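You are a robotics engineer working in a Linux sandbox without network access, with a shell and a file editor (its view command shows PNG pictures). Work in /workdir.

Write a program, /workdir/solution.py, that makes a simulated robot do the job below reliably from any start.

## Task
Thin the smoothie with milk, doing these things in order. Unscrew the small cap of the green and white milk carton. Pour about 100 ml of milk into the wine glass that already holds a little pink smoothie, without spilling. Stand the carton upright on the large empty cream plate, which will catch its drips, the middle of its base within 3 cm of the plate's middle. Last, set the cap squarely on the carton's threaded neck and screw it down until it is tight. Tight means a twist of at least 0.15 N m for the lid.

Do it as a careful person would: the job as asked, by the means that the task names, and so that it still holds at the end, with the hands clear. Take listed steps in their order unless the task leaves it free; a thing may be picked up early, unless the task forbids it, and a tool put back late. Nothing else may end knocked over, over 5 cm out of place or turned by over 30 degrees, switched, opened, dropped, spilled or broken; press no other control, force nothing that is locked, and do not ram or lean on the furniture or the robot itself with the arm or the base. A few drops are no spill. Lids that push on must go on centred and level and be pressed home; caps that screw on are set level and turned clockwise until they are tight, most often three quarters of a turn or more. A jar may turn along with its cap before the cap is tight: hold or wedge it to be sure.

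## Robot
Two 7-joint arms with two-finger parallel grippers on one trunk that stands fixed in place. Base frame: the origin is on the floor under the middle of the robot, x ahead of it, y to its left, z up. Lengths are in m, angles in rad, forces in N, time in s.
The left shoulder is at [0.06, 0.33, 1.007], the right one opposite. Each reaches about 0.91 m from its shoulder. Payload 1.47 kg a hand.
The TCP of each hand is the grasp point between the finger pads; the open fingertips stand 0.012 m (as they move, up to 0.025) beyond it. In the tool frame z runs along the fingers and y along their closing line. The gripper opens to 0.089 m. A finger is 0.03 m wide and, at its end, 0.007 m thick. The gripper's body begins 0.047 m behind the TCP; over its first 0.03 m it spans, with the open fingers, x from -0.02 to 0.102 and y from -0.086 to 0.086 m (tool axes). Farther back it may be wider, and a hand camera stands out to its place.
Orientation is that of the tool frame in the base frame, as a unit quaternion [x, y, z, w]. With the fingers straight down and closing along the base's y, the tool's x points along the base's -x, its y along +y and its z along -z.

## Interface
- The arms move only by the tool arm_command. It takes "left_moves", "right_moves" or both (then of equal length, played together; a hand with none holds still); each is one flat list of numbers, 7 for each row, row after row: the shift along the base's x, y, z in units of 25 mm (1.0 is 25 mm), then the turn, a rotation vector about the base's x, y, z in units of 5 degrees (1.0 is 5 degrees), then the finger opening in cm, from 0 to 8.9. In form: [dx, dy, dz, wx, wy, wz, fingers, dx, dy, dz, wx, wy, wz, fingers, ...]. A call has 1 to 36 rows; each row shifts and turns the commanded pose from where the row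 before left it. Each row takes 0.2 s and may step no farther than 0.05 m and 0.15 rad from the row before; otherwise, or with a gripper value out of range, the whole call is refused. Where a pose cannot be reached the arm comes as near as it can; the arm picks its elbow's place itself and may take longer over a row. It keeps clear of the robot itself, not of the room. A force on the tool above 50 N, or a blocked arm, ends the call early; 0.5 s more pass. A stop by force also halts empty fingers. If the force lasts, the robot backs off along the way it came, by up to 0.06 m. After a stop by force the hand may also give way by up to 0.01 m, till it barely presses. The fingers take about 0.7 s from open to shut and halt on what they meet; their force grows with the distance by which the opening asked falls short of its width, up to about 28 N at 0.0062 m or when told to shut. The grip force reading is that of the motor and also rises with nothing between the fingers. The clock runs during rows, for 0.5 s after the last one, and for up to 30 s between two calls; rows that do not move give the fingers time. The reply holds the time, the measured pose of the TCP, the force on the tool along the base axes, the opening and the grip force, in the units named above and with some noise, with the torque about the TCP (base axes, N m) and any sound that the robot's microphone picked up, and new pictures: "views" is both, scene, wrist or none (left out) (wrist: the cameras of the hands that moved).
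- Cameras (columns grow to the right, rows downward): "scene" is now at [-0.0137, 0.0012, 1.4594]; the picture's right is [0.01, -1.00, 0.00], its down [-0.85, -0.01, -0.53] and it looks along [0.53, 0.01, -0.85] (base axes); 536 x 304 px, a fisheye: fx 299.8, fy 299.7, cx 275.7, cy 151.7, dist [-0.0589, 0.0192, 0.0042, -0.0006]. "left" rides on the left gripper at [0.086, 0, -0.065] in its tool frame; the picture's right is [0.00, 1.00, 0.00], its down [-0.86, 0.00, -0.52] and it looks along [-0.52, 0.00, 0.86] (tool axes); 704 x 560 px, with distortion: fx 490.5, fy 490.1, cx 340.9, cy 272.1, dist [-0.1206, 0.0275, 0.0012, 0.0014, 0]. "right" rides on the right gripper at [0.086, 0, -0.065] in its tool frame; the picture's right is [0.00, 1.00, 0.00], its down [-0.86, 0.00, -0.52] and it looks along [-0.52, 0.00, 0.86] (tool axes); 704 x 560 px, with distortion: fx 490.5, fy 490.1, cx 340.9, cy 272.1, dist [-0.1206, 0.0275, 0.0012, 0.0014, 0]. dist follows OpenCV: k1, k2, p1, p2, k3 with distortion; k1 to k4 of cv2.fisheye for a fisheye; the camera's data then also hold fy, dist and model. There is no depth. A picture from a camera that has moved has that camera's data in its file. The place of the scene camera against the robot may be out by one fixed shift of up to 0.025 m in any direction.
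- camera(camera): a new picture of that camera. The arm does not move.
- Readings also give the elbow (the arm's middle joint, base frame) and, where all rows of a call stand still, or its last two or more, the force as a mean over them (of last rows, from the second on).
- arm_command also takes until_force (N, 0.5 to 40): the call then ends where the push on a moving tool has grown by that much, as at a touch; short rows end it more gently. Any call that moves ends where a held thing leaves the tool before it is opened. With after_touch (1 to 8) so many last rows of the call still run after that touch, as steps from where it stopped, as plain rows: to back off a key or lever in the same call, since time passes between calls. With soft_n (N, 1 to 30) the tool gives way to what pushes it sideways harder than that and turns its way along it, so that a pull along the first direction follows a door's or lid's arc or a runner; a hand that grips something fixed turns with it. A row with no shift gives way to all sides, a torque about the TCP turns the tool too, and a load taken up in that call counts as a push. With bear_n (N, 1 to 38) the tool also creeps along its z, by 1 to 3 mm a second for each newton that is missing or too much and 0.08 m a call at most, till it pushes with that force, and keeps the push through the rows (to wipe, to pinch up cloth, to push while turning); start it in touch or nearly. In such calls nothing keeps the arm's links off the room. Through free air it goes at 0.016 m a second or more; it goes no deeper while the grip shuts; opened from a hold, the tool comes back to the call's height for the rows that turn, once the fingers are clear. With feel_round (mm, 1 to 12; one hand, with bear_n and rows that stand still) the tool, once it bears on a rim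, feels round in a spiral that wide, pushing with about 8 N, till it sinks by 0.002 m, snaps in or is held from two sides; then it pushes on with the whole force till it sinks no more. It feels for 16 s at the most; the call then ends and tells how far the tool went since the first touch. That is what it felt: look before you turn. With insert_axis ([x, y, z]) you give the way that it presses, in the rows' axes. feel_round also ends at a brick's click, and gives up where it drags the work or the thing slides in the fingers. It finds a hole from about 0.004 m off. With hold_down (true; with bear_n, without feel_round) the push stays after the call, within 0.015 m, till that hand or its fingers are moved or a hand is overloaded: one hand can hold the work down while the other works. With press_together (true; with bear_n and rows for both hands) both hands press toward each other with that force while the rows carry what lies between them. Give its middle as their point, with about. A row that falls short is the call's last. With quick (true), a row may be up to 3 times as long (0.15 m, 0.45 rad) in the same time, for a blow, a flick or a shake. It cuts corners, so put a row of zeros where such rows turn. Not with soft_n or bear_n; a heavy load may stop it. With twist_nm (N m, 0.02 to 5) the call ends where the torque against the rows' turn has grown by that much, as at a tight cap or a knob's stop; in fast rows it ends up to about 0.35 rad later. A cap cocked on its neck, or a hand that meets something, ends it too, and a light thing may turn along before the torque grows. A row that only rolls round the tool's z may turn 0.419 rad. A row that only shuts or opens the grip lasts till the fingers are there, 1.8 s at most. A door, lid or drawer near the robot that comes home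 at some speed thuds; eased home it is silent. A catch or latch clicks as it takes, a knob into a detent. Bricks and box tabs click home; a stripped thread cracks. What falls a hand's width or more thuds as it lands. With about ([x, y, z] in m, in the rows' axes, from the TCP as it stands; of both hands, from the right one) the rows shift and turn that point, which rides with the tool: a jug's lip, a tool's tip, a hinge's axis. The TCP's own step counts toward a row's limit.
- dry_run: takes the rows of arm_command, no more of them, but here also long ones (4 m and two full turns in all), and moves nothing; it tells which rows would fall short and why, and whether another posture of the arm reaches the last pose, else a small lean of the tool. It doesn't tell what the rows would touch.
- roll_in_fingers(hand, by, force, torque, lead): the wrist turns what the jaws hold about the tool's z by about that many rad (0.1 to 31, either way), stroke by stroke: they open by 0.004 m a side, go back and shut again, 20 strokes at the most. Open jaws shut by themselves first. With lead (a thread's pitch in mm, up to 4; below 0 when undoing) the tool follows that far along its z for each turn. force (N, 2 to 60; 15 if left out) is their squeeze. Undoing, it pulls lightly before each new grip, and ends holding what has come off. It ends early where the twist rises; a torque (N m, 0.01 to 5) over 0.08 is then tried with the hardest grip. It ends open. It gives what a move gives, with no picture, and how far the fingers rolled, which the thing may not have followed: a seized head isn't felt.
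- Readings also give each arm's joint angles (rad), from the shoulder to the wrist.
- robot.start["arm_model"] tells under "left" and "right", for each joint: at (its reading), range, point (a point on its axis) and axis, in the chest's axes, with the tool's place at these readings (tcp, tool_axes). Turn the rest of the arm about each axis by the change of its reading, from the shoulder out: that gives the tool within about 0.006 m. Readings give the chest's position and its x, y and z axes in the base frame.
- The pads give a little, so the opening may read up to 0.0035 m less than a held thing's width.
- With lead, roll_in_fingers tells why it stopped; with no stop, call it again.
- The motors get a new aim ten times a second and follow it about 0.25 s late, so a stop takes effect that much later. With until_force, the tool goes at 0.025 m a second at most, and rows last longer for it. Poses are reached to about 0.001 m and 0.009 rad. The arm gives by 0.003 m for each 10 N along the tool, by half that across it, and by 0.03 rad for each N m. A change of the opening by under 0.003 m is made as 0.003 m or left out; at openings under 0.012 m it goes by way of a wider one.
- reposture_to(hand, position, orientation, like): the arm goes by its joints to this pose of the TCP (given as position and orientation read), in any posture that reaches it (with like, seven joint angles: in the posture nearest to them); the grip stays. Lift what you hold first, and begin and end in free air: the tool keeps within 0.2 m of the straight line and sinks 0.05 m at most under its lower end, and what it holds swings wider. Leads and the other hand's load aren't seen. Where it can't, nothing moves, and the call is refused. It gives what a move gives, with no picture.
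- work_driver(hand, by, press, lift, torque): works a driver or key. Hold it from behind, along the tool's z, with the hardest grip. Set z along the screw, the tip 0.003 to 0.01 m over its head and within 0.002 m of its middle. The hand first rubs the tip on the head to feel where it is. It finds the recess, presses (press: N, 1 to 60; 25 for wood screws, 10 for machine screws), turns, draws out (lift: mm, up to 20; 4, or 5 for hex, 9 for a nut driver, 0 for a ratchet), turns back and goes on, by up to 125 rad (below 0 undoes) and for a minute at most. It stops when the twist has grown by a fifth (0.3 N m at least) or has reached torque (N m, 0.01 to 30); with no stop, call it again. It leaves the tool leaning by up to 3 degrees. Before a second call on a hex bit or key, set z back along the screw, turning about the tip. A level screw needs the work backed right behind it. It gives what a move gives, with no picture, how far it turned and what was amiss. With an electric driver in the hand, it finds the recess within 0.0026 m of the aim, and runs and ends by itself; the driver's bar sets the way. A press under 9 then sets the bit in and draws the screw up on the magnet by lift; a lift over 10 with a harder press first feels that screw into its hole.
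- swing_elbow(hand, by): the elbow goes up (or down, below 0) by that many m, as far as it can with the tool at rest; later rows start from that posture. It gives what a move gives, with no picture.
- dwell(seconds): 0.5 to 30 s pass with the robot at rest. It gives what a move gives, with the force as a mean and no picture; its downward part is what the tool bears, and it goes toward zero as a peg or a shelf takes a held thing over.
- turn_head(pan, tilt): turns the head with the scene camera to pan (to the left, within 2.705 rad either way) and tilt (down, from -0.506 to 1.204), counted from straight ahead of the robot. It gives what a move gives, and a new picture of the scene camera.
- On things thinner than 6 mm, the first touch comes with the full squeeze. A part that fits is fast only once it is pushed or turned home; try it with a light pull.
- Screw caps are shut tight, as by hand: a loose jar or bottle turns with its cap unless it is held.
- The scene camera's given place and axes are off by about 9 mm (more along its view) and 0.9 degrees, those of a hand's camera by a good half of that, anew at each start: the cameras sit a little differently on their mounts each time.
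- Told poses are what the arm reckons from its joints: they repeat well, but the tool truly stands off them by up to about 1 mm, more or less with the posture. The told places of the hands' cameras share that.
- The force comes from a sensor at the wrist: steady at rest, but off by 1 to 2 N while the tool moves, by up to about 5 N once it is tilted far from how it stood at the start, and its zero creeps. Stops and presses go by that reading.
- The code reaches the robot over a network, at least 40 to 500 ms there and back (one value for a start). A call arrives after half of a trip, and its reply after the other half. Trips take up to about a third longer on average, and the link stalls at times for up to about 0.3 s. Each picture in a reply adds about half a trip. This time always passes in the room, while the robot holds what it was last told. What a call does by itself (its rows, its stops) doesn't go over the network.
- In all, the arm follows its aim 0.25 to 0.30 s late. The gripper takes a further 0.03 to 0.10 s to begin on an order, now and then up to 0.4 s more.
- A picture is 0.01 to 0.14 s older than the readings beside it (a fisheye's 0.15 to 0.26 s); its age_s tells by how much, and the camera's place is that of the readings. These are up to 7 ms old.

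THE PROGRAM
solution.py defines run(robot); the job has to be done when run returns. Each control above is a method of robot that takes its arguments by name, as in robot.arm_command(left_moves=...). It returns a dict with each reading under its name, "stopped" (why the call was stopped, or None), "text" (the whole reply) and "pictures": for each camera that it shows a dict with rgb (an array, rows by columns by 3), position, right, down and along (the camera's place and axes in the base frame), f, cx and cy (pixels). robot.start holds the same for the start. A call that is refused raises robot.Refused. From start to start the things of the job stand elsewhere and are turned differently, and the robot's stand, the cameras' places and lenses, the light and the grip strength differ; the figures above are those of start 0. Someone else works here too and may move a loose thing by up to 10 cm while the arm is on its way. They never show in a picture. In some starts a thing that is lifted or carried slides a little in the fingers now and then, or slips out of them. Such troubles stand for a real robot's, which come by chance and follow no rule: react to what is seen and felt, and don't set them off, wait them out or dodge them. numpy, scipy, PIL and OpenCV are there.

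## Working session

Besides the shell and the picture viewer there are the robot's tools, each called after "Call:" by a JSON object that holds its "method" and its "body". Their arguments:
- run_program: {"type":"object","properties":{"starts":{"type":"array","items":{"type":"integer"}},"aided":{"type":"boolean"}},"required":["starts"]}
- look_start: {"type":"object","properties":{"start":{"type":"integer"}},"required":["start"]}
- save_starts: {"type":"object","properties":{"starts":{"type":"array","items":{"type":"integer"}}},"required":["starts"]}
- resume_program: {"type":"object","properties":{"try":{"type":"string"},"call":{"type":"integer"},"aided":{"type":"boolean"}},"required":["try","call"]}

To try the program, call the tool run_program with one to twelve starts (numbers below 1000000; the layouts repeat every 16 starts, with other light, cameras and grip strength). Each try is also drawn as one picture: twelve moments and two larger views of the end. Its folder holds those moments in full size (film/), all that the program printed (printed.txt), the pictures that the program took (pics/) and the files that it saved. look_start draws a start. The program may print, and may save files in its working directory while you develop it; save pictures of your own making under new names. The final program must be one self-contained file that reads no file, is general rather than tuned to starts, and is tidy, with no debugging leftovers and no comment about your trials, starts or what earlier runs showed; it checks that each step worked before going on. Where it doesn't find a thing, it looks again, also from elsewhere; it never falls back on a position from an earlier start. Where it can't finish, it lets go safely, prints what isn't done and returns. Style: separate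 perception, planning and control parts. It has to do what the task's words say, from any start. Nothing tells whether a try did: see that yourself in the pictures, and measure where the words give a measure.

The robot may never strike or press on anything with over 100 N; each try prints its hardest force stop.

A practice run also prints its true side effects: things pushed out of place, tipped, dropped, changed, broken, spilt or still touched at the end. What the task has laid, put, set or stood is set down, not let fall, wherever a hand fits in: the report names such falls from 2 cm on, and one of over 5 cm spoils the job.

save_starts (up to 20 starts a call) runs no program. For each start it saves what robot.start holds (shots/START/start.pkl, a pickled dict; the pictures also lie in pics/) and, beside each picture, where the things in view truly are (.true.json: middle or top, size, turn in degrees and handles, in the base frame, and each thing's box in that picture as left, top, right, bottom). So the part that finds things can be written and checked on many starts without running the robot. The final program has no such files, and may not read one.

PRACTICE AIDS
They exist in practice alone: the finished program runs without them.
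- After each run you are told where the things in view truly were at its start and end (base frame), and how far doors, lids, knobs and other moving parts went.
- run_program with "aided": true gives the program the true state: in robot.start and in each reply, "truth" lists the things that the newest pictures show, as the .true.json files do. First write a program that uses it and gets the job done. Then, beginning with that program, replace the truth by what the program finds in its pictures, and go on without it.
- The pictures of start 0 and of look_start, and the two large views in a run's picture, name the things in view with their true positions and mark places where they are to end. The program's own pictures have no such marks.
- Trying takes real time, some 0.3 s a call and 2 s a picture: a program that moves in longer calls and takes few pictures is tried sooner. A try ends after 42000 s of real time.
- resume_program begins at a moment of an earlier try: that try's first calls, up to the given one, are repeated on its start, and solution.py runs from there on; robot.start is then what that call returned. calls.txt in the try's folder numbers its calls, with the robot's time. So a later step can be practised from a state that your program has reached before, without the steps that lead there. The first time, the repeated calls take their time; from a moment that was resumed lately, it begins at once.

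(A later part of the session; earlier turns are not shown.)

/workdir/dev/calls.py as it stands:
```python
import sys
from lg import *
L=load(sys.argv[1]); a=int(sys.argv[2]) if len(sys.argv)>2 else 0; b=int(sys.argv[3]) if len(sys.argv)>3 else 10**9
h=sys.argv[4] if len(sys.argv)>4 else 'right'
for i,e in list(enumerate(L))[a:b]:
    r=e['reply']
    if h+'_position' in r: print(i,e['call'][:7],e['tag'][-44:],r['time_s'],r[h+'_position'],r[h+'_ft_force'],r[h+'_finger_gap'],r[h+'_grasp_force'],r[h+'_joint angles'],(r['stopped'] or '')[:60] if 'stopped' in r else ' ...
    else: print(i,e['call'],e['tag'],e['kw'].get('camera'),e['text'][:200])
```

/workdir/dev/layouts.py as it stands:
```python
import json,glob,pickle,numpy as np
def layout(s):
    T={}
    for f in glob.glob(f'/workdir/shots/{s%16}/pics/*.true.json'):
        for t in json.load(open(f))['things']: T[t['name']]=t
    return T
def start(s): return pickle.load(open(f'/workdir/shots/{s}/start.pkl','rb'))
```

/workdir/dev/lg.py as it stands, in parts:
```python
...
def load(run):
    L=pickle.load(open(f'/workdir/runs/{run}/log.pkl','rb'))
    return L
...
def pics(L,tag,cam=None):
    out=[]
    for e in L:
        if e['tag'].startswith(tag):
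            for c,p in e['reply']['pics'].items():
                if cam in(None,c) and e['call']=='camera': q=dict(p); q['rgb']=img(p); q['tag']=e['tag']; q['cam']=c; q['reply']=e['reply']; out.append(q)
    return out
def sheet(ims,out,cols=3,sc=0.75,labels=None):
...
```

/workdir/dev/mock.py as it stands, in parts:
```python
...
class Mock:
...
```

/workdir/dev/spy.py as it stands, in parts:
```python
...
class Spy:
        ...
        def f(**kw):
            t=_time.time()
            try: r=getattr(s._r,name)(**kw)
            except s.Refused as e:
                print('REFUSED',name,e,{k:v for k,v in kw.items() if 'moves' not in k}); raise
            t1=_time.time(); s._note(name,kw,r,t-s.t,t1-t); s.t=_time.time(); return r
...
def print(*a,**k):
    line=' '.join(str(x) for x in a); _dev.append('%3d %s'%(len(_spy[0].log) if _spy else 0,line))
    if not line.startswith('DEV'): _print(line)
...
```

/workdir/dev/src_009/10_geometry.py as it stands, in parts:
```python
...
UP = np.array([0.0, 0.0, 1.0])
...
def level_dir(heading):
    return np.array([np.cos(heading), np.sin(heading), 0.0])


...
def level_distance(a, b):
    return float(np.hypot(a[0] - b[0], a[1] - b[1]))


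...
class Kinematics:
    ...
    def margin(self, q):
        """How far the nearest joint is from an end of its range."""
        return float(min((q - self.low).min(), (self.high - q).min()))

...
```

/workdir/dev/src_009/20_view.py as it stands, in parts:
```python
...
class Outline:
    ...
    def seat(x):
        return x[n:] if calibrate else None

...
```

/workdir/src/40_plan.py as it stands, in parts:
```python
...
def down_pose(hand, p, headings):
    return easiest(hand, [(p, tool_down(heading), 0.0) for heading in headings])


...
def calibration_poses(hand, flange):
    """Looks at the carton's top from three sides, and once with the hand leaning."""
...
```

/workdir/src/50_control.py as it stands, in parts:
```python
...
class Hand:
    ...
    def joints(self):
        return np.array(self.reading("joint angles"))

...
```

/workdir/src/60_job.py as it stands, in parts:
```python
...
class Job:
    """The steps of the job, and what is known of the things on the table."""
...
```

Call:
{"method": "run_program", "body": {"starts": [0,2,3,6,7,12,14,15,17,20,25,27]}}

```text
start 0: the program ran to its end; ended at 256 s after 110 calls; force stops 0; side effects: none; picture: runs/010_start0/film.png
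truly, at the start (base frame, m): long life milk carton middle [0.659, -0.075, 0.861], turned 97.0 degrees; wine glass middle [0.861, 0.124, 0.86], turned 54.0 degrees; side plate middle [0.51, 0.201, 0.77], turned -116.0 degrees; lid middle [0.659, -0.075, 0.961], turned 97.0 degrees
truly, at the end (base frame, m): long life milk carton middle [0.511, 0.2, 0.868], turned -166.0 degrees; wine glass middle [0.861, 0.124, 0.86], turned 54.0 degrees; side plate middle [0.51, 0.201, 0.77], turned -116.0 degrees; lid middle [0.511, 0.2, 0.967], turned -87.0 degrees; sponge middle [0.705, 0.375, 0.776]; paper straw middle [0.823, 0.386, 0.868], turned -84.0 degrees
Trying again: the carton slid in the fingers.
Done: about 99 ml poured, the carton stands on the plate, and its cap is tight.

start 2: the program ran to its end; ended at 233 s after 96 calls; force stops 0; side effects: none; picture: runs/010_start2/film.png
truly, at the start (base frame, m): long life milk carton middle [0.409, -0.088, 0.861], turned -164.0 degrees; wine glass middle [0.78, 0.011, 0.86], turned -101.0 degrees; side plate middle [0.387, 0.136, 0.77], turned -100.0 degrees; lid middle [0.409, -0.088, 0.961], turned -164.0 degrees
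truly, at the end (base frame, m): long life milk carton middle [0.391, 0.136, 0.868], turned -161.0 degrees; wine glass middle [0.78, 0.011, 0.86], turned -101.0 degrees; side plate middle [0.387, 0.136, 0.77], turned -100.0 degrees; lid middle [0.391, 0.136, 0.967], turned -105.0 degrees; sponge middle [0.605, 0.275, 0.776]
Done: about 99 ml poured, the carton stands on the plate, and its cap is tight.

start 3: the program ran to its end; ended at 246 s after 96 calls; force stops 0; side effects: none; picture: runs/010_start3/film.png
truly, at the start (base frame, m): long life milk carton middle [0.48, -0.292, 0.861], turned 31.0 degrees; wine glass middle [0.584, -0.141, 0.86], turned -75.0 degrees; side plate middle [0.424, 0.205, 0.77], turned -77.0 degrees; lid middle [0.48, -0.292, 0.961], turned 31.0 degrees
truly, at the end (base frame, m): long life milk carton middle [0.424, 0.202, 0.868], turned 20.0 degrees; wine glass middle [0.584, -0.141, 0.86], turned -75.0 degrees; side plate middle [0.424, 0.205, 0.77], turned -77.0 degrees; lid middle [0.424, 0.202, 0.967], turned 81.0 degrees; sponge middle [0.605, 0.275, 0.776]; paper straw middle [0.695, 0.335, 0.868], turned 145.0 degrees; paper straw middle [0.722, 0.286, 0.868], turned -84.0 degrees; paper straw middle [0.702, 0.341, 0.868], turned 134.0 degrees; paper straw middle [0.735, 0.29, 0.868], turned -50.0 degrees; paper straw middle [0.742, 0.296, 0.868], turned -37.0 degrees; paper straw middle [0.747, 0.303, 0.868], turned -26.0 degrees; glass of straws middle [0.719, 0.316, 0.835], turned -90.0 degrees; paper straw middle [0.75, 0.312, 0.868], turned -14.0 degrees; paper straw middle [0.742, 0.337, 0.868], turned 48.0 degrees; paper straw middle [0.748, 0.326, 0.868], turned 15.0 degrees
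Done: about 99 ml poured, the carton stands on the plate, and its cap is tight.

start 6: the program ran to its end; ended at 251 s after 97 calls; force stops 0; side effects: none; picture: runs/010_start6/film.png
truly, at the start (base frame, m): long life milk carton middle [0.603, -0.206, 0.861], turned 178.0 degrees; wine glass middle [0.793, 0.138, 0.86], turned 0.0 degrees; side plate middle [0.52, 0.177, 0.77], turned 116.0 degrees; lid middle [0.603, -0.206, 0.961], turned 178.0 degrees
truly, at the end (base frame, m): long life milk carton middle [0.52, 0.177, 0.868], turned -168.0 degrees; wine glass middle [0.793, 0.138, 0.86], turned 0.0 degrees; side plate middle [0.52, 0.177, 0.77], turned 116.0 degrees; lid middle [0.52, 0.177, 0.967], turned -95.0 degrees; sponge middle [0.705, 0.275, 0.776]; paper straw middle [0.795, 0.335, 0.868], turned 145.0 degrees; paper straw middle [0.822, 0.286, 0.868], turned -84.0 degrees; paper straw middle [0.802, 0.341, 0.868], turned 134.0 degrees; paper straw middle [0.835, 0.29, 0.868], turned -50.0 degrees; paper straw middle [0.842, 0.296, 0.868], turned -37.0 degrees; paper straw middle [0.847, 0.304, 0.868], turned -26.0 degrees; glass of straws middle [0.819, 0.316, 0.835], turned -90.0 degrees; paper straw middle [0.85, 0.312, 0.868], turned -14.0 degrees; paper straw middle [0.842, 0.337, 0.868], turned 48.0 degrees; paper straw middle [0.848, 0.326, 0.868], turned 15.0 degrees
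Done: about 99 ml poured, the carton stands on the plate, and its cap is tight.

start 7: the program ran to its end; ended at 248 s after 110 calls; force stops 0; side effects: none; picture: runs/010_start7/film.png
truly, at the start (base frame, m): long life milk carton middle [0.481, -0.241, 0.861], turned -74.0 degrees; wine glass middle [0.811, 0.104, 0.86], turned -124.0 degrees; side plate middle [0.508, 0.267, 0.77], turned 166.0 degrees; lid middle [0.481, -0.241, 0.961], turned -74.0 degrees
truly, at the end (base frame, m): long life milk carton middle [0.507, 0.267, 0.868], turned 18.0 degrees; wine glass middle [0.811, 0.104, 0.86], turned -124.0 degrees; side plate middle [0.508, 0.267, 0.77], turned 166.0 degrees; lid middle [0.507, 0.267, 0.967], turned 101.0 degrees; sponge middle [0.705, 0.375, 0.776]; paper straw middle [0.795, 0.435, 0.868], turned 145.0 degrees; paper straw middle [0.823, 0.386, 0.868], turned -84.0 degrees; paper straw middle [0.802, 0.441, 0.868], turned 134.0 degrees; paper straw middle [0.835, 0.389, 0.868], turned -50.0 degrees; paper straw middle [0.842, 0.396, 0.868], turned -37.0 degrees
Trying again: the carton slid in the fingers.
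Done: about 99 ml poured, the carton stands on the plate, and its cap is tight.

start 12: the program ran to its end; ended at 291 s after 107 calls; force stops 0; side effects: none; picture: runs/010_start12/film.png
truly, at the start (base frame, m): long life milk carton middle [0.339, -0.134, 0.861], turned 76.0 degrees; wine glass middle [0.737, 0.078, 0.86], turned 15.0 degrees; side plate middle [0.465, 0.085, 0.77], turned -11.0 degrees; lid middle [0.339, -0.134, 0.961], turned 76.0 degrees
truly, at the end (base frame, m): long life milk carton middle [0.465, 0.084, 0.868], turned 10.0 degrees; wine glass middle [0.737, 0.078, 0.86], turned 15.0 degrees; side plate middle [0.465, 0.085, 0.77], turned -12.0 degrees; lid middle [0.465, 0.084, 0.967], turned 70.0 degrees; sponge middle [0.605, 0.275, 0.776]; paper straw middle [0.722, 0.286, 0.868], turned -84.0 degrees; paper straw middle [0.695, 0.335, 0.868], turned 145.0 degrees; paper straw middle [0.735, 0.29, 0.868], turned -50.0 degrees; paper straw middle [0.702, 0.341, 0.868], turned 134.0 degrees; paper straw middle [0.742, 0.296, 0.868], turned -37.0 degrees; paper straw middle [0.747, 0.304, 0.868], turned -26.0 degrees; paper straw middle [0.75, 0.312, 0.868], turned -14.0 degrees; glass of straws middle [0.719, 0.316, 0.835], turned -90.0 degrees
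Trying again: the right hand did not get to its place (stopped in row 5 (right hand): the held thing left the tool; the commanded pose is now the measured one).
Done: about 99 ml poured, the carton stands on the plate, and its cap is tight.

start 14: the program ran to its end; ended at 147 s after 73 calls; force stops 0; side effects: none; picture: runs/010_start14/film.png
truly, at the start (base frame, m): long life milk carton middle [0.447, -0.312, 0.861], turned -163.0 degrees; wine glass middle [0.77, 0.1, 0.86], turned -23.0 degrees; side plate middle [0.515, 0.014, 0.77], turned -67.0 degrees; lid middle [0.447, -0.312, 0.961], turned -163.0 degrees
truly, at the end (base frame, m): long life milk carton middle [0.434, -0.163, 0.861], turned 167.0 degrees; wine glass middle [0.77, 0.1, 0.86], turned -23.0 degrees; side plate middle [0.515, 0.014, 0.77], turned -67.0 degrees; lid middle [0.434, -0.163, 0.961], turned 167.0 degrees; wine glass middle [0.675, -0.345, 0.86], turned -90.0 degrees; shot glass of chia seeds middle [0.728, -0.208, 0.798], turned -90.0 degrees; shot glass of sesame seeds middle [0.791, -0.163, 0.798], turned -90.0 degrees
Trying again: the left hand did not get to its place (it fell short).
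Trying again: the left hand did not get to its place (it fell short).
Trying again: the left hand did not get to its place (it fell short).
Stopped: the left hand did not get to its place (it fell short). Not done: take hold of the carton, unscrew the cap, pour the milk, stand the carton on the plate, screw the cap down, check the carton with the hands clear.
Not all could be set down: the right hand did not get to its place (it fell short).

start 15: the program ran to its end; ended at 185 s after 87 calls; force stops 0; side effects: none; picture: runs/010_start15/film.png
truly, at the start (base frame, m): long life milk carton middle [0.568, -0.404, 0.861], turned 84.0 degrees; wine glass middle [0.784, 0.063, 0.86], turned 169.0 degrees; side plate middle [0.487, 0.013, 0.77], turned 114.0 degrees; lid middle [0.568, -0.404, 0.961], turned 84.0 degrees
truly, at the end (base frame, m): long life milk carton middle [0.444, -0.158, 0.861], turned 166.0 degrees; wine glass middle [0.784, 0.063, 0.86], turned 169.0 degrees; side plate middle [0.487, 0.013, 0.77], turned 114.0 degrees; lid middle [0.444, -0.158, 0.961], turned 166.0 degrees; wine glass middle [0.675, -0.345, 0.86], turned -90.0 degrees; shot glass of chia seeds middle [0.728, -0.208, 0.798], turned -90.0 degrees
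truly, parts that move: blender speed dial turns from 0 (shut) to 90 (open) degrees: 0 at the start, 0 to 0 on the way, 0 at the end
Trying again: the left hand did not get to its place (it fell short).
Trying again: the left hand did not get to its place (it fell short).
Trying again: the left hand did not get to its place (it fell short).
Stopped: the left hand did not get to its place (it fell short). Not done: take hold of the carton, unscrew the cap, pour the milk, stand the carton on the plate, screw the cap down, check the carton with the hands clear.

start 17: the program ran to its end; ended at 257 s after 99 calls; force stops 0; side effects: none; picture: runs/010_start17/film.png
truly, at the start (base frame, m): long life milk carton middle [0.518, -0.283, 0.861], turned 137.0 degrees; wine glass middle [0.813, 0.037, 0.86], turned 27.0 degrees; side plate middle [0.459, 0.347, 0.77], turned 8.0 degrees; lid middle [0.518, -0.283, 0.961], turned 137.0 degrees
truly, at the end (base frame, m): long life milk carton middle [0.459, 0.348, 0.868], turned -156.0 degrees; wine glass middle [0.813, 0.037, 0.86], turned 27.0 degrees; side plate middle [0.459, 0.347, 0.77], turned 8.0 degrees; lid middle [0.459, 0.348, 0.967], turned -79.0 degrees; sponge middle [0.655, 0.325, 0.776]; paper straw middle [0.745, 0.385, 0.868], turned 145.0 degrees; paper straw middle [0.752, 0.391, 0.868], turned 134.0 degrees; paper straw middle [0.772, 0.336, 0.868], turned -84.0 degrees; paper straw middle [0.785, 0.34, 0.868], turned -50.0 degrees; paper straw middle [0.792, 0.346, 0.868], turned -37.0 degrees; paper straw middle [0.792, 0.387, 0.868], turned 48.0 degrees; glass of straws middle [0.769, 0.366, 0.835], turned -90.0 degrees; paper straw middle [0.797, 0.353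, 0.868], turned -26.0 degrees; paper straw middle [0.798, 0.376, 0.868], turned 15.0 degrees; paper straw middle [0.8, 0.362, 0.868], turned -14.0 degrees
Done: about 99 ml poured, the carton stands on the plate, and its cap is tight.

start 20: the program ran to its end; ended at 261 s after 99 calls; force stops 0; side effects: none; picture: runs/010_start20/film.png
truly, at the start (base frame, m): long life milk carton middle [0.585, -0.069, 0.861], turned 151.0 degrees; wine glass middle [0.71, -0.006, 0.86], turned -135.0 degrees; side plate middle [0.528, 0.343, 0.77], turned 88.0 degrees; lid middle [0.585, -0.069, 0.961], turned 151.0 degrees
truly, at the end (base frame, m): long life milk carton middle [0.527, 0.342, 0.868], turned -160.0 degrees; wine glass middle [0.71, -0.006, 0.86], turned -135.0 degrees; side plate middle [0.528, 0.343, 0.77], turned 88.0 degrees; lid middle [0.527, 0.342, 0.967], turned -79.0 degrees; sponge middle [0.705, 0.325, 0.776]; paper straw middle [0.795, 0.385, 0.868], turned 145.0 degrees; paper straw middle [0.802, 0.391, 0.868], turned 134.0 degrees; paper straw middle [0.822, 0.336, 0.868], turned -84.0 degrees; paper straw middle [0.835, 0.339, 0.868], turned -50.0 degrees; paper straw middle [0.842, 0.346, 0.868], turned -37.0 degrees; paper straw middle [0.842, 0.387, 0.868], turned 48.0 degrees; glass of straws middle [0.819, 0.366, 0.835], turned -90.0 degrees; paper straw middle [0.847, 0.353, 0.868], turned -26.0 degrees; paper straw middle [0.85, 0.362, 0.868], turned -14.0 degrees; paper straw middle [0.848, 0.376, 0.868], turned 15.0 degrees
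Done: about 99 ml poured, the carton stands on the plate, and its cap is tight.

start 25: the program ran to its end; ended at 236 s after 97 calls; force stops 0; side effects: none; picture: runs/010_start25/film.png
truly, at the start (base frame, m): long life milk carton middle [0.45, -0.225, 0.861], turned 50.0 degrees; wine glass middle [0.656, 0.091, 0.86], turned -152.0 degrees; side plate middle [0.472, 0.24, 0.77], turned -98.0 degrees; lid middle [0.45, -0.225, 0.961], turned 50.0 degrees
truly, at the end (base frame, m): long life milk carton middle [0.473, 0.239, 0.868], turned 18.0 degrees; wine glass middle [0.656, 0.091, 0.86], turned -152.0 degrees; side plate middle [0.472, 0.24, 0.77], turned -98.0 degrees; lid middle [0.473, 0.239, 0.967], turned 94.0 degrees; sponge middle [0.655, 0.325, 0.776]; paper straw middle [0.745, 0.385, 0.868], turned 145.0 degrees; paper straw middle [0.772, 0.336, 0.868], turned -84.0 degrees; paper straw middle [0.752, 0.391, 0.868], turned 134.0 degrees; paper straw middle [0.785, 0.34, 0.868], turned -50.0 degrees; paper straw middle [0.792, 0.346, 0.868], turned -37.0 degrees; paper straw middle [0.797, 0.353, 0.868], turned -26.0 degrees; glass of straws middle [0.769, 0.366, 0.835], turned -90.0 degrees; paper straw middle [0.8, 0.362, 0.868], turned -14.0 degrees; paper straw middle [0.792, 0.387, 0.868], turned 48.0 degrees; paper straw middle [0.798, 0.376, 0.868], turned 15.0 degrees
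Done: about 99 ml poured, the carton stands on the plate, and its cap is tight.

start 27: the program ran to its end; ended at 238 s after 98 calls; force stops 0; side effects: none; picture: runs/010_start27/film.png
truly, at the start (base frame, m): long life milk carton middle [0.526, 0.074, 0.861], turned -56.0 degrees; wine glass middle [0.648, 0.056, 0.86], turned -8.0 degrees; side plate middle [0.488, 0.257, 0.77], turned -100.0 degrees; lid middle [0.526, 0.074, 0.961], turned -56.0 degrees
truly, at the end (base frame, m): long life milk carton middle [0.489, 0.257, 0.868], turned 19.0 degrees; wine glass middle [0.648, 0.056, 0.86], turned -8.0 degrees; side plate middle [0.488, 0.257, 0.77], turned -100.0 degrees; lid middle [0.489, 0.257, 0.967], turned 88.0 degrees; sponge middle [0.655, 0.325, 0.776]; paper straw middle [0.745, 0.385, 0.868], turned 145.0 degrees; paper straw middle [0.772, 0.336, 0.868], turned -84.0 degrees; paper straw middle [0.752, 0.391, 0.868], turned 134.0 degrees; paper straw middle [0.785, 0.34, 0.868], turned -50.0 degrees; paper straw middle [0.792, 0.346, 0.868], turned -37.0 degrees; paper straw middle [0.797, 0.354, 0.868], turned -26.0 degrees; glass of straws middle [0.769, 0.366, 0.835], turned -90.0 degrees; paper straw middle [0.8, 0.362, 0.868], turned -14.0 degrees; paper straw middle [0.792, 0.387, 0.868], turned 48.0 degrees; paper straw middle [0.798, 0.376, 0.868], turned 15.0 degrees
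Done: about 99 ml poured, the carton stands on the plate, and its cap is tight.
```

```bash
cd /workdir/dev; cat > dv.py <<'P'
import sys,re,glob
# compact dev.txt
for d in sorted(glob.glob(f'/workdir/runs/{sys.argv[1]}_start*'),key=lambda s:int(s.split('start')[-1])):
    if len(sys.argv)>2 and d.split('start')[-1] not in sys.argv[2:]: continue
    out=[];last=None
    for l in open(d+'/dev.txt'):
        n,l=l.strip().split(' ',1); l=l.replace('DEV ','')
        v=[float(x) for x in re.findall(r'-?\d+\.?\d*(?:e-?\d+)?',l.replace('float64',''))]
        if l.startswith('hold'):
            cur=(round(v[0]*1e3),round(v[2]*1e3),round(v[3]*57.3),'LOST' in l)
            if last is None or max(abs(a-b) for a,b in zip(cur,last))>1 or cur[3]!=last[3]:
                if last is not None or any(cur): out.append(f'@{n}:hold{cur[:3]}'+'LOST'*cur[3])
                last=cur
        elif l.startswith('top slide'): out.append('top%+.0f'%(v[0]*1e3)+(' HIGH' if v[1]>0.05 else '')+' milk%.0f'%v[-1])
        elif l.startswith('touched'): out.append('tch(%.1f)'%(v[2]*1e3))
        elif l.startswith('touch'): out.append('z%.1f/%.1f'%((v[0]-0.9525)*1e3,(v[3]-0.9525)*1e3))
        elif l.startswith('seated'): out.append('seat(%.1f,%.1f,%.1f)'%tuple(x*1e3 for x in v[:3]))
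        elif l.startswith('lift'): out.append('lift%.1f'%(v[0]*1e3)+('' if 'True' in l else ' LOOSE'))
        elif l.startswith(('glass','plate')): out+=[l[:5]+' moved %.3f'%v[-1]]*(v[-1]>0.015)
        elif l.startswith('to plate'): out+=['HIGHplate']*(v[0]>0.07)+['slant%.0f'%v[1]]*(abs(v[1]-3)>1)
        elif l.startswith('set down'): out.append('down%.0f'%((v[2]-0.76)*1e3))
        elif l.startswith('poured'): out.append('poured%.0f'%v[0])
        elif l.startswith(('pour','Done','wall')): pass
        elif l.startswith('final'): out+=['FINAL?']*('None' in l)
        else: out.append(f'@{n}:'+l[:70])
    print(d.split('start')[-1],' '.join(out))
P
python3 dv.py 010; python3 calls.py 010_start14 16 24 left | cut -c1-190; python3 calls.py 010_start14 64 80 | cut -c1-190;  python3 calls.py 010_start12 5 16 | cut -c1-190
```

```text
0 top+1 milk401 z0.3/1.1 glass moved 0.025 @44:hold(-26, 2, 0) @44:Trying again: the carton slid in the fingers. down1 @53:hold(0, 1, 0) @63:hold(-4, 0, 1) @72:hold(-8, 0, 1) @80:hold(-14, -1, 5) down7 @90:hold(0, 1, 0) tch(-4.4) seat(0.7,0.2,-4.6) lift3.1
2 top+0 milk411 z-0.0/0.0 @69:hold(-8, -1, 2) down7 @76:hold(0, 1, 0) tch(0.9) seat(-1.5,-0.9,-3.2) lift2.5
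3 top+1 milk381 z-0.0/-0.3 down6 tch(3.4) seat(-0.4,-1.5,-1.1) lift3.1
6 top+1 milk322 z-0.0/-0.7 @59:hold(-5, -1, 2) down6 @77:hold(-1, 0, 0) tch(-0.3) seat(0.7,-0.1,-0.5) lift2.5
7 top-0 milk351 z-0.3/-1.1 @44:hold(-22, 2, 0) @44:Trying again: the carton slid in the fingers. down2 @53:hold(-1, 0, -1) @59:hold(-4, 1, 1) @72:hold(-7, 0, 1) down6 @90:hold(-1, 1, 0) tch(4.0) seat(-2.3,-1.2,-0.2) lift3.1
12 @8:Trying again: the right hand did not get to its place (stopped in row  top+1 milk361 z-0.5/-0.2 @69:hold(-3, 0, 1) down6 @85:hold(-1, 0, 0) tch(-1.6) seat(1.1,-0.1,-1.8) lift2.4
14 top+1 milk292 @20:Trying again: the left hand did not get to its place (it fell short). top+1 milk282 @44:Trying again: the left hand did not get to its place (it fell short). top+1 milk302 @68:Trying again: the left hand did not get to its place (it fell short). @70:Stopped: the left hand did not get to its place (it fell short). Not d @74:Not all could be set down: the right hand did not get to its place (it
15 top-0 milk312 @18:Trying again: the left hand did not get to its place (it fell short). top+1 milk302 @40:Trying again: the left hand did not get to its place (it fell short). top+0 milk302 @62:Trying again: the left hand did not get to its place (it fell short). top+1 milk282 @84:Stopped: the left hand did not get to its place (it fell short). Not d
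17 top+0 milk391 z0.2/0.4 down7 tch(3.9) seat(-0.6,2.8,-0.5) lift2.6
20 top+1 milk292 z-0.2/-0.4 down6 tch(-0.3) seat(-1.8,1.8,-0.6) lift3.0
25 top+0 milk322 z0.3/-0.1 @67:hold(-5, -1, 1) down6 @77:hold(-1, 1, 0) tch(-3.3) seat(1.5,-0.1,-3.2) lift2.8
27 top+0 milk332 z-0.1/-0.6 down6 tch(-0.1) seat(-0.1,-0.8,-0.3) lift2.9
16 arm_com take_carton/grip_from_side 37.5 [0.3201, 0.3799, 1.2471] [0.2, 0.1, -0.1] 0.0887 0.1 [0.234, -0.532, -0.227, 1.676, -0.124, 1.983, -1.827] 
17 arm_com take_carton/grip_from_side/calibrate 41.3 [0.4405, -0.1596, 1.0361] [0.3, 0.0, 0.1] 0.0887 0.0 [0.728, 0.559, 0.293, 1.098, -0.154, 1.503, -2.279] 
18 camera take_carton/grip_from_side/calibrate left 
19 arm_com take_carton/grip_from_side/calibrate 43.1 [0.4406, -0.1594, 1.0361] [0.2, 0.4, 0.0] 0.0887 0.0 [0.723, 0.552, 0.288, 1.11, -0.134, 1.492, -2.218] 
20 arm_com clear_off 46.8 [0.3203, 0.38, 1.2473] [0.7, 0.3, 0.2] 0.0887 0.0 [0.216, -0.531, -0.218, 1.674, -0.119, 1.981, -1.833] 
21 arm_com clear_off/release_carton 47.7 [0.3205, 0.3798, 1.2473] [0.4, 0.1, 0.2] 0.0887 0.1 [0.216, -0.529, -0.216, 1.674, -0.122, 1.981, -1.833] 
22 arm_com clear_off/release_carton 49.2 [0.3204, 0.3798, 1.2473] [0.4, 0.0, 0.1] 0.0887 0.0 [0.216, -0.531, -0.216, 1.674, -0.122, 1.981, -1.833] 
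23 arm_com clear_off/release_carton 51.6 [0.3204, 0.3798, 1.2473] [0.3, 0.2, 0.3] 0.0887 0.2 [0.216, -0.531, -0.216, 1.674, -0.122, 1.981, -1.833] 
64 arm_com take_carton/grip_from_side 134.0 [0.3281, -0.1358, 0.8502] [-0.1, -0.3, -0.1] 0.0887 0.1 [0.197, 0.925, 1.134, 2.735, -1.794, 2.384, 3.054] 
65 arm_com take_carton/grip_from_side/calibrate 138.7 [0.3278, -0.136, 0.8503] [0.0, -0.3, -0.1] 0.0887 0.1 [0.195, 0.923, 1.136, 2.737, -1.794, 2.384, 3.054] 
66 camera take_carton/grip_from_side/calibrate left 
67 arm_com take_carton/grip_from_side/calibrate 140.1 [0.3278, -0.1359, 0.8503] [0.1, -0.3, -0.2] 0.0887 0.0 [0.195, 0.923, 1.136, 2.737, -1.794, 2.384, 3.054] 
68 arm_com clear_off 141.1 [0.3278, -0.1359, 0.8503] [-0.1, -0.3, -0.1] 0.0887 0.1 [0.195, 0.923, 1.136, 2.737, -1.794, 2.384, 3.054] 
69 arm_com clear_off 142.2 [0.3278, -0.1359, 0.8503] [-0.2, -0.4, -0.2] 0.0887 0.1 [0.195, 0.923, 1.136, 2.737, -1.794, 2.384, 3.054] 
70 arm_com let_go/leave_cap 143.5 [0.3278, -0.1359, 0.8503] [0.1, -0.3, -0.2] 0.0887 0.1 [0.195, 0.923, 1.136, 2.737, -1.794, 2.384, 3.054] 
71 arm_com let_go/release_carton 144.5 [0.3278, -0.1359, 0.8503] [-0.1, -0.2, -0.1] 0.0887 0.0 [0.195, 0.923, 1.136, 2.737, -1.794, 2.384, 3.054] 
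72 arm_com let_go/release_carton 146.0 [0.2994, -0.1291, 0.8504] [0.3, -0.4, -0.2] 0.0887 0.1 [0.169, 1.251, 1.225, 2.717, -1.843, 2.709, 3.061] 
73 arm_com let_go/release_carton 147.3 [0.2996, -0.1297, 0.8988] [0.1, -0.4, -0.1] 0.0887 0.0 [0.08, 1.147, 1.419, 2.779, -1.751, 2.686, 2.965] 
5 arm_com take_carton/move_to_spot 14.0 [0.3357, -0.1388, 0.9347] [-0.1, 0.2, 0.3] 0.0888 0.1 [0.78, -0.426, -0.164, 2.543, -0.075, 1.025, -0.658] 
6 arm_com take_carton/move_to_spot/squeeze_carton 16.1 [0.336, -0.1387, 0.9352] [0.4, 0.0, 0.5] 0.0593 15.6 [0.78, -0.426, -0.164, 2.543, -0.075, 1.025, -0.658] 
7 arm_com take_carton/move_to_spot 18.3 [0.3355, -0.1382, 0.9707] [0.0, 0.5, 1.7] 0.0535 0.0 [0.778, -0.468, -0.152, 2.471, -0.073, 1.134, -0.658] stopped in row 5 (right hand): the held thi
8 arm_com clear_off 19.6 [0.3356, -0.1382, 0.9712] [0.3, 0.0, 0.7] 0.0535 0.5 [0.778, -0.468, -0.152, 2.47, -0.073, 1.136, -0.658] 
9 arm_com clear_off/release_carton 21.1 [0.3353, -0.1384, 0.9707] [0.3, -0.2, 0.2] 0.0883 0.0 [0.778, -0.468, -0.152, 2.471, -0.073, 1.134, -0.658] 
10 arm_com clear_off/release_carton 23.0 [0.3357, -0.1384, 1.0012] [0.0, 0.1, -0.1] 0.0883 0.1 [0.775, -0.487, -0.143, 2.398, -0.07, 1.225, -0.658] 
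11 arm_com clear_off/release_carton 24.7 [0.3352, -0.1386, 1.0616] [0.2, 0.1, -0.1] 0.0883 0.1 [0.771, -0.496, -0.127, 2.232, -0.061, 1.401, -0.661] 
12 arm_com take_carton/hover_over_carton 26.1 [0.3365, -0.1381, 1.0331] [0.2, -0.1, 0.2] 0.0883 0.1 [0.768, -0.49, -0.131, 2.309, -0.063, 1.321, -0.663] 
13 camera take_carton/hover_over_carton right 
14 arm_com take_carton/move_to_spot 28.9 [0.3334, -0.1403, 0.9828] [0.0, 0.1, 0.1] 0.0883 0.0 [0.761, -0.483, -0.134, 2.447, -0.066, 1.176, -0.672] 
15 arm_com take_carton/move_to_spot 31.8 [0.3331, -0.1396, 0.9343] [0.3, -0.1, 0.0] 0.0883 0.0 [0.756, -0.435, -0.14, 2.553, -0.066, 1.023, -0.675] 
```

```bash
cd /workdir/dev && python3 - <<'P'
from lg import *
for run,ks in (('010_start14',(19,73)),('010_start15',(17,))):
    L=load(run)
    for k in ks: print(run,k,'\n'.join(l for l in L[k]['text'].splitlines() if not l.startswith(('chest','head')) and 'force' not in l and 'torque' not in l and 'gap' not in l))
ims=[];lab=[]
for s in (3,0,2,25,12):
    L=load(f'010_start{s}')
    for tag,j in (('pour/watch_glass',0),('pour/check_glass',-1),('stand_on_plate/watch_plate',0),('stand_on_plate',-1),('screw_on/seat_cap',0),('screw_on/seat_cap',1)):
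        p=pics(L,tag,'left')[j]; ims.append(p['rgb'][280:560,200:480]); lab.append(f'{s} {tag[-14:]}')
sheet(ims,'/workdir/v/a.png',6,0.72,lab)
P
```

```text
010_start14 19 time_s: 43.1
left_position: [0.4406, -0.1594, 1.0361]
left_orientation: [0.029, 1.0, -0.007, -0.004]
left_joint angles: [0.723, 0.552, 0.288, 1.11, -0.134, 1.492, -2.218]
left_elbow: [0.1971, 0.1891, 1.2301]
left hand out of reach, approached as far as the arm can: row 3 (row 3: the arm would meet the other arm; short by 0.0 m and 0.105 rad)
right_position: [0.3283, -0.1362, 0.8494]
right_orientation: [0.702, -0.083, 0.702, 0.083]
right_joint angles: [0.194, 0.923, 1.133, 2.737, -1.796, 2.379, 3.051]
right_elbow: [0.2932, -0.236, 1.1659]
left joints allow a turn about the tool's z of: [0.698, 0.0]
010_start14 73 time_s: 147.3
left_position: [0.4331, -0.1281, 1.0496]
left_orientation: [0.029, 0.999, 0.025, 0.028]
left_joint angles: [-1.545, -0.639, 2.061, 1.232, 0.48, 1.557, -2.583]
left_elbow: [0.1009, 0.1339, 1.228]
right_position: [0.2996, -0.1297, 0.8988]
right_orientation: [0.702, -0.082, 0.702, 0.083]
right_joint angles: [0.08, 1.147, 1.419, 2.779, -1.751, 2.686, 2.965]
right_elbow: [0.3249, -0.2569, 1.12]
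right hand out of reach, approached as far as the arm can: row 3 (row 3: the arm would meet the robot's body; short by 0.022 m and 0.0 rad)
right joints allow a turn about the tool's z of: [0.0, 0.0]
010_start15 17 time_s: 41.1
left_position: [0.4138, -0.0935, 1.0618]
left_orientation: [-0.018, 1.0, 0.007, 0.009]
left_joint angles: [0.618, 0.272, 0.325, 1.442, -0.11, 1.443, -2.161]
left_elbow: [0.1542, 0.2429, 1.2761]
left hand out of reach, approached as far as the arm can: row 13 (row 13: the arm would meet the other arm; short by 0.028 m and 0.07 rad)
right_position: [0.3378, -0.1353, 0.8496]
right_orientation: [0.702, -0.083, 0.702, 0.083]
right_joint angles: [0.15, 0.939, 1.138, 2.733, -1.854, 2.389, 3.011]
right_elbow: [0.2989, -0.246, 1.1622]
left joints allow a turn about the tool's z of: [0.873, 0.0]
```

View /workdir/v/a.png

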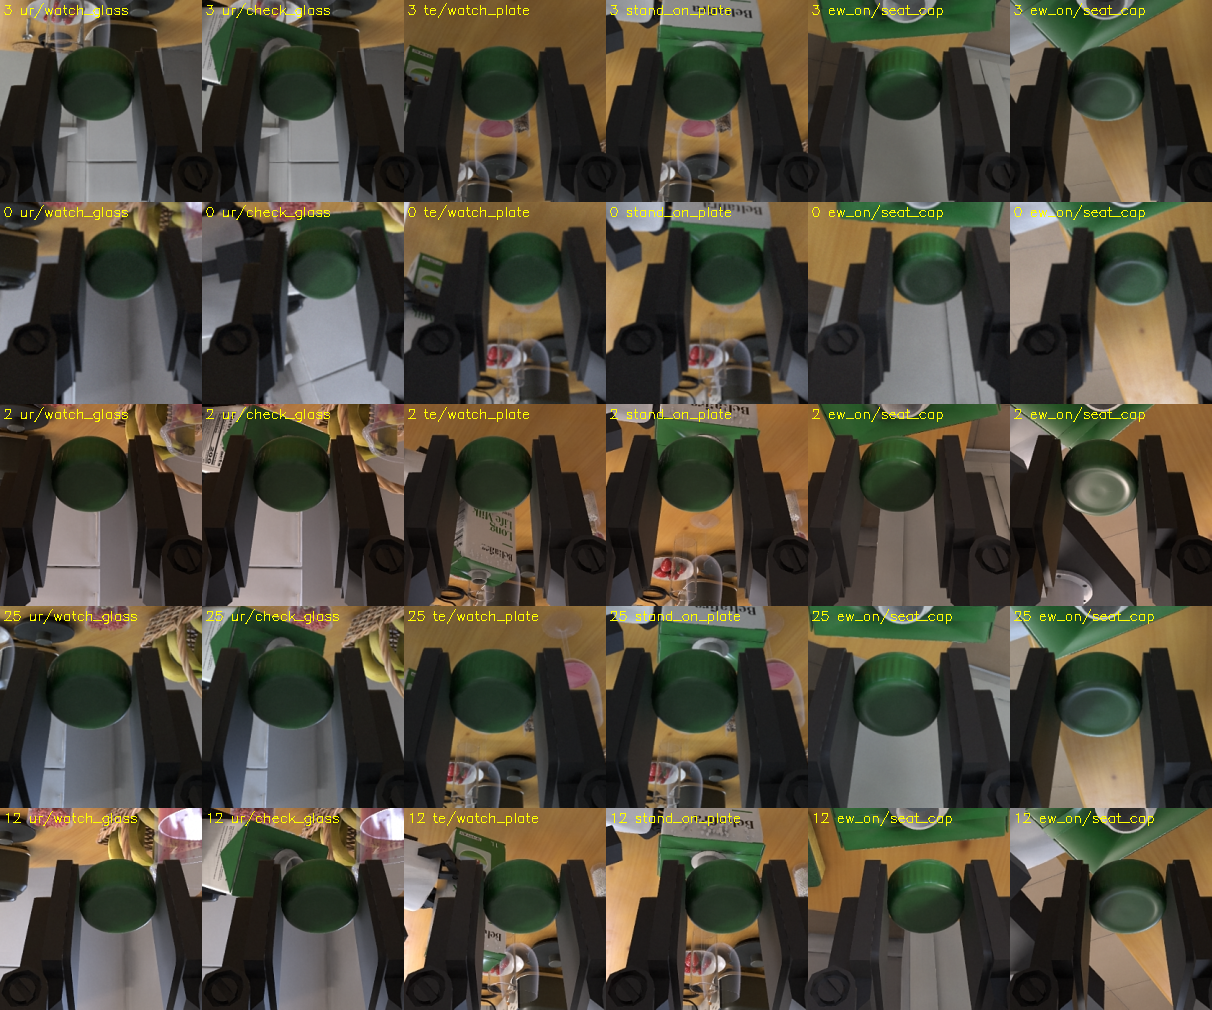

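```bash
cd /workdir/dev && python3 - <<'P'
from mock import *
M=Mock(14); job=Job(M)
for d in (0.60,0.63,0.645,0.66,0.675,0.69):
    az=np.radians(-48); f=job.left.arm.shoulder+d*level_dir(az); f[2]=0.9525
    try: print(d,f,[ '%.2f/%.2f'%(p.joints[3],job.left.arm.margin(p.joints)) for p in calibration_poses(job.left,f)],[ '%.2f'%(p.joints[3]) for p in (down_pose(job.left,f+0.03*UP,[az+k]) for k in (-2,-1,0,1,2))])
    except Trouble as e: print(d,e)
from lg import load
for run in ['010_start%d'%k for k in (0,3,7,12)]+['009_start5','009_start13']:
    L=load(run)
    e=[e for e in L if e['call']=='roll_in_fingers'][0]; r=e['reply']
    print(run,r['left_position'],'dist R %.3f'%level_distance(r['left_position'],[0.06,-0.33]),'elbow R',r['right_elbow'],'q7 %.2f'%r['right_joint angles'][6],r['strokes'],r['fingers rolled'],r.get("left joints allow a turn about the tool's z of"))
P
python3 calls.py 010_start17 40 100 | grep -v camera | cut -c1-175
```

```text
0.6 [ 0.461 -0.116  0.953] ['1.24/0.70', '1.74/1.42', '1.24/1.29', '1.24/1.29'] ['1.40', '1.40', '1.41', '1.41', '1.41']
0.63 [ 0.482 -0.138  0.953] ['1.01/0.70', '1.60/1.56', '1.01/1.06', '1.01/1.06'] ['1.21', '1.21', '1.21', '1.21', '1.21']
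0.645 [ 0.492 -0.149  0.953] ['0.85/0.70', '1.53/1.58', '0.85/0.90', '0.85/0.90'] ['1.09', '1.09', '1.09', '1.09', '1.09']
0.66 the left arm cannot reach where it has to go
0.675 the left arm cannot reach where it has to go
0.69 the left arm cannot reach where it has to go
010_start0 [0.4783, -0.1063, 0.9906] dist R 0.474 elbow R [0.298, -0.3091, 1.184] q7 2.67 4 -6.999 None
010_start3 [0.4193, -0.0764, 0.9899] dist R 0.440 elbow R [0.274, -0.2628, 1.2018] q7 2.79 4 -6.65 None
010_start7 [0.4759, -0.1098, 0.9911] dist R 0.471 elbow R [0.3001, -0.309, 1.1821] q7 2.68 4 -6.999 None
010_start12 [0.4737, -0.1137, 0.9902] dist R 0.467 elbow R [0.2952, -0.3059, 1.1889] q7 2.70 4 -6.999 None
009_start5 [0.4616, -0.1146, 0.9894] dist R 0.456 elbow R [0.2951, -0.3049, 1.1879] q7 2.71 4 -6.999 None
009_start13 [0.4627, -0.1107, 0.9905] dist R 0.459 elbow R [0.2949, -0.3051, 1.1879] q7 2.70 4 -6.999 None
40 arm_com pour/watch_glass 113.7 [0.4577, -0.1089, 0.8502] [-1.3, -1.6, -1.6] 0.0587 14.4 [-0.082, 0.826, 1.014, 2.621, -2.334, 2.101, 2.697] 
42 arm_com pour/lift_carton 115.9 [0.4576, -0.1093, 0.8753] [-0.1, -0.8, -4.9] 0.0587 14.0 [-0.157, 0.744, 1.112, 2.653, -2.286, 2.047, 2.665] 
44 arm_com pour 120.2 [0.4579, -0.1091, 0.9002] [-0.3, -0.8, -5.0] 0.0593 14.1 [-0.08, 0.476, 1.079, 2.656, -2.117, 1.827, 1.522] 
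46 arm_com pour 123.1 [0.5756, -0.0864, 1.0051] [-0.2, -0.8, -5.2] 0.0593 14.2 [-0.272, 0.339, 1.115, 2.327, -2.138, 1.484, 1.223] 
48 arm_com pour 126.4 [0.7646, -0.0469, 1.0335] [-0.4, -0.6, -5.4] 0.0593 14.0 [0.038, 0.869, 0.869, 1.506, -2.337, 1.464, 0.831] 
51 arm_com pour/tilt_over_glass 129.5 [0.7562, -0.0678, 0.9771] [-0.2, -1.2, -4.9] 0.0593 14.1 [0.01, 0.897, 0.826, 1.611, -2.382, 1.497, 0.885] 
54 arm_com pour/_let_run 133.3 [0.7563, -0.0677, 0.9775] [-0.3, -1.1, -4.7] 0.0593 15.0 [0.01, 0.897, 0.826, 1.609, -2.382, 1.497, 0.885] 
55 arm_com stand_on_plate/back_to_spot 135.2 [0.765, -0.0477, 1.0341] [-0.3, -0.6, -4.9] 0.0593 14.4 [0.024, 0.876, 0.888, 1.508, -2.347, 1.47, 0.819] 
56 arm_com stand_on_plate/back_to_spot 137.8 [0.5746, -0.0863, 1.0053] [-0.3, -0.1, -5.6] 0.0593 14.3 [-0.281, 0.358, 1.133, 2.327, -2.145, 1.511, 1.218] 
57 arm_com stand_on_plate/back_to_spot 140.1 [0.4576, -0.1086, 0.9008] [-0.2, -0.8, -5.1] 0.0593 14.7 [-0.089, 0.483, 1.093, 2.651, -2.108, 1.829, 1.511] 
59 arm_com stand_on_plate/back_to_spot/carry 144.0 [0.4573, -0.1084, 0.9096] [-0.3, -1.2, -5.2] 0.0587 14.3 [-0.262, 0.579, 1.246, 2.684, -2.201, 1.913, 2.642] 
60 arm_com stand_on_plate/watch_plate 145.5 [0.4574, -0.1082, 0.9098] [-0.3, -1.1, -5.0] 0.0587 13.9 [-0.262, 0.578, 1.246, 2.684, -2.201, 1.913, 2.641] 
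61 arm_com stand_on_plate/watch_plate 149.3 [0.4574, -0.1081, 0.9097] [-0.3, -0.8, -5.3] 0.0587 13.9 [-0.262, 0.578, 1.246, 2.684, -2.201, 1.913, 2.641] 
64 dry_run stand_on_plate/heading_at None every row is in reach
65 arm_com stand_on_plate/carry 152.8 [0.4551, 0.0163, 0.9099] [-0.7, -1.3, -5.5] 0.0587 14.6 [-0.016, 0.705, 1.14, 2.491, -2.372, 1.861, 2.505] 
67 arm_com stand_on_plate/carry 155.9 [0.4498, 0.1734, 0.9092] [-0.7, -1.4, -5.4] 0.0587 14.4 [0.298, 0.892, 1.011, 2.112, -2.527, 1.73, 2.325] 
69 arm_com stand_on_plate/carry 159.2 [0.447, 0.3414, 0.91] [-0.1, -1.3, -4.5] 0.0587 14.5 [0.599, 1.148, 0.932, 1.538, -2.7, 1.436, 2.14] 
72 arm_com stand_on_plate/set_down 166.0 [0.447, 0.3417, 0.8564] [-0.3, -0.9, -4.0] 0.0587 14.3 [0.677, 1.211, 0.824, 1.48, -2.71, 1.438, 2.229] stopped in row 26 (right hand)
73 arm_com stand_on_plate/set_down 167.5 [0.4469, 0.3417, 0.8563] [-0.2, -0.8, -4.0] 0.0587 14.3 [0.677, 1.211, 0.822, 1.48, -2.709, 1.438, 2.229] stopped in row 4 (right hand
74 arm_com stand_on_plate/set_down 168.7 [0.4469, 0.3417, 0.8566] [-0.3, -0.8, -1.4] 0.0728 0.0 [0.677, 1.211, 0.822, 1.48, -2.709, 1.438, 2.229] 
75 arm_com stand_on_plate/grip_again 169.7 [0.4469, 0.3417, 0.8563] [-0.2, -0.8, -1.4] 0.0728 0.2 [0.677, 1.211, 0.822, 1.48, -2.709, 1.438, 2.229] 
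76 arm_com stand_on_plate/grip_again 170.6 [0.4469, 0.3417, 0.8564] [-0.3, -0.8, -1.4] 0.0728 0.0 [0.677, 1.211, 0.822, 1.48, -2.709, 1.438, 2.229] 
77 arm_com stand_on_plate/grip_again/squeeze_carton 171.8 [0.4467, 0.3419, 0.8565] [-0.6, -0.5, -0.7] 0.0587 13.8 [0.679, 1.211, 0.822, 1.48, -2.709, 1.438, 2.229] 
79 arm_com screw_on/seat_cap 177.9 [0.4466, 0.3417, 0.8565] [-0.8, -0.2, -0.3] 0.0587 13.8 [0.679, 1.211, 0.822, 1.48, -2.709, 1.438, 2.229] 
81 arm_com screw_on/seat_cap 183.3 [0.4467, 0.3418, 0.8565] [-0.7, -0.1, -0.3] 0.0587 14.0 [0.679, 1.211, 0.82, 1.48, -2.709, 1.438, 2.229] 
83 arm_com screw_on/seat_cap 185.6 [0.4467, 0.3418, 0.8565] [-1.0, -0.3, -0.5] 0.0587 14.4 [0.679, 1.211, 0.82, 1.48, -2.709, 1.438, 2.229] 
84 arm_com screw_on/seat_cap 188.1 [0.4468, 0.3418, 0.8565] [-0.8, -0.5, -0.6] 0.0587 14.4 [0.679, 1.211, 0.82, 1.48, -2.709, 1.438, 2.229] stopped in row 9 (left hand): the f
85 arm_com screw_on/seat_cap 189.7 [0.4468, 0.3417, 0.8565] [-0.7, -0.5, -0.3] 0.0587 14.0 [0.679, 1.211, 0.82, 1.48, -2.709, 1.438, 2.229] stopped in row 4 (left hand): the f
86 arm_com screw_on/seat_cap 207.0 [0.446, 0.3433, 0.8565] [-0.4, 4.0, -1.1] 0.0593 14.4 [0.681, 1.208, 0.82, 1.477, -2.704, 1.428, 2.213] 
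87 roll_in screw_on 213.9 [0.4471, 0.3419, 0.8565] [0.5, -0.2, -1.2] 0.0587 14.2 [0.679, 1.211, 0.82, 1.478, -2.707, 1.436, 2.227] 
88 arm_com screw_on/reach_round_cap 215.4 [0.4471, 0.3418, 0.8565] [0.6, -1.1, -1.3] 0.0587 13.6 [0.679, 1.21, 0.82, 1.478, -2.707, 1.436, 2.227] 
89 arm_com screw_on/reach_round_cap 216.8 [0.447, 0.3418, 0.8565] [0.7, -0.7, -1.1] 0.0587 13.9 [0.679, 1.211, 0.82, 1.478, -2.709, 1.436, 2.227] 
90 roll_in screw_on 241.6 [0.4469, 0.3418, 0.8564] [-0.3, -0.9, -1.4] 0.0593 14.4 [0.681, 1.211, 0.819, 1.478, -2.709, 1.438, 2.229] the twist at the wrist rose to the torque 
91 arm_com screw_on/leave_cap 243.2 [0.4469, 0.3418, 0.8564] [0.0, -1.0, -1.5] 0.0593 14.1 [0.681, 1.211, 0.819, 1.478, -2.709, 1.438, 2.229] 
92 arm_com screw_on/leave_cap 244.7 [0.4469, 0.3418, 0.8565] [-0.1, -1.0, -1.7] 0.0593 14.1 [0.681, 1.211, 0.819, 1.478, -2.709, 1.438, 2.229] 
94 arm_com finish 247.0 [0.4469, 0.3418, 0.8565] [0.0, -0.7, -1.6] 0.0593 14.4 [0.681, 1.211, 0.819, 1.478, -2.709, 1.438, 2.229] 
95 arm_com finish 251.2 [0.4468, 0.3418, 0.8565] [-0.9, -1.6, -1.7] 0.0593 14.3 [0.681, 1.211, 0.819, 1.478, -2.709, 1.438, 2.229] 
96 arm_com finish/release_carton 252.5 [0.4469, 0.3418, 0.8566] [-0.4, -1.2, -1.8] 0.0887 0.1 [0.679, 1.21, 0.819, 1.478, -2.709, 1.438, 2.229] 
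97 arm_com finish/release_carton 254.1 [0.42, 0.3289, 0.8567] [0.0, -1.3, -1.1] 0.0887 0.0 [0.674, 1.166, 0.829, 1.595, -2.681, 1.515, 2.257] 
98 arm_com finish/release_carton 256.5 [0.4194, 0.3294, 1.0625] [0.1, -0.9, -1.2] 0.0887 0.1 [0.525, 0.822, 1.044, 1.646, -2.44, 1.368, 2.016] 
```

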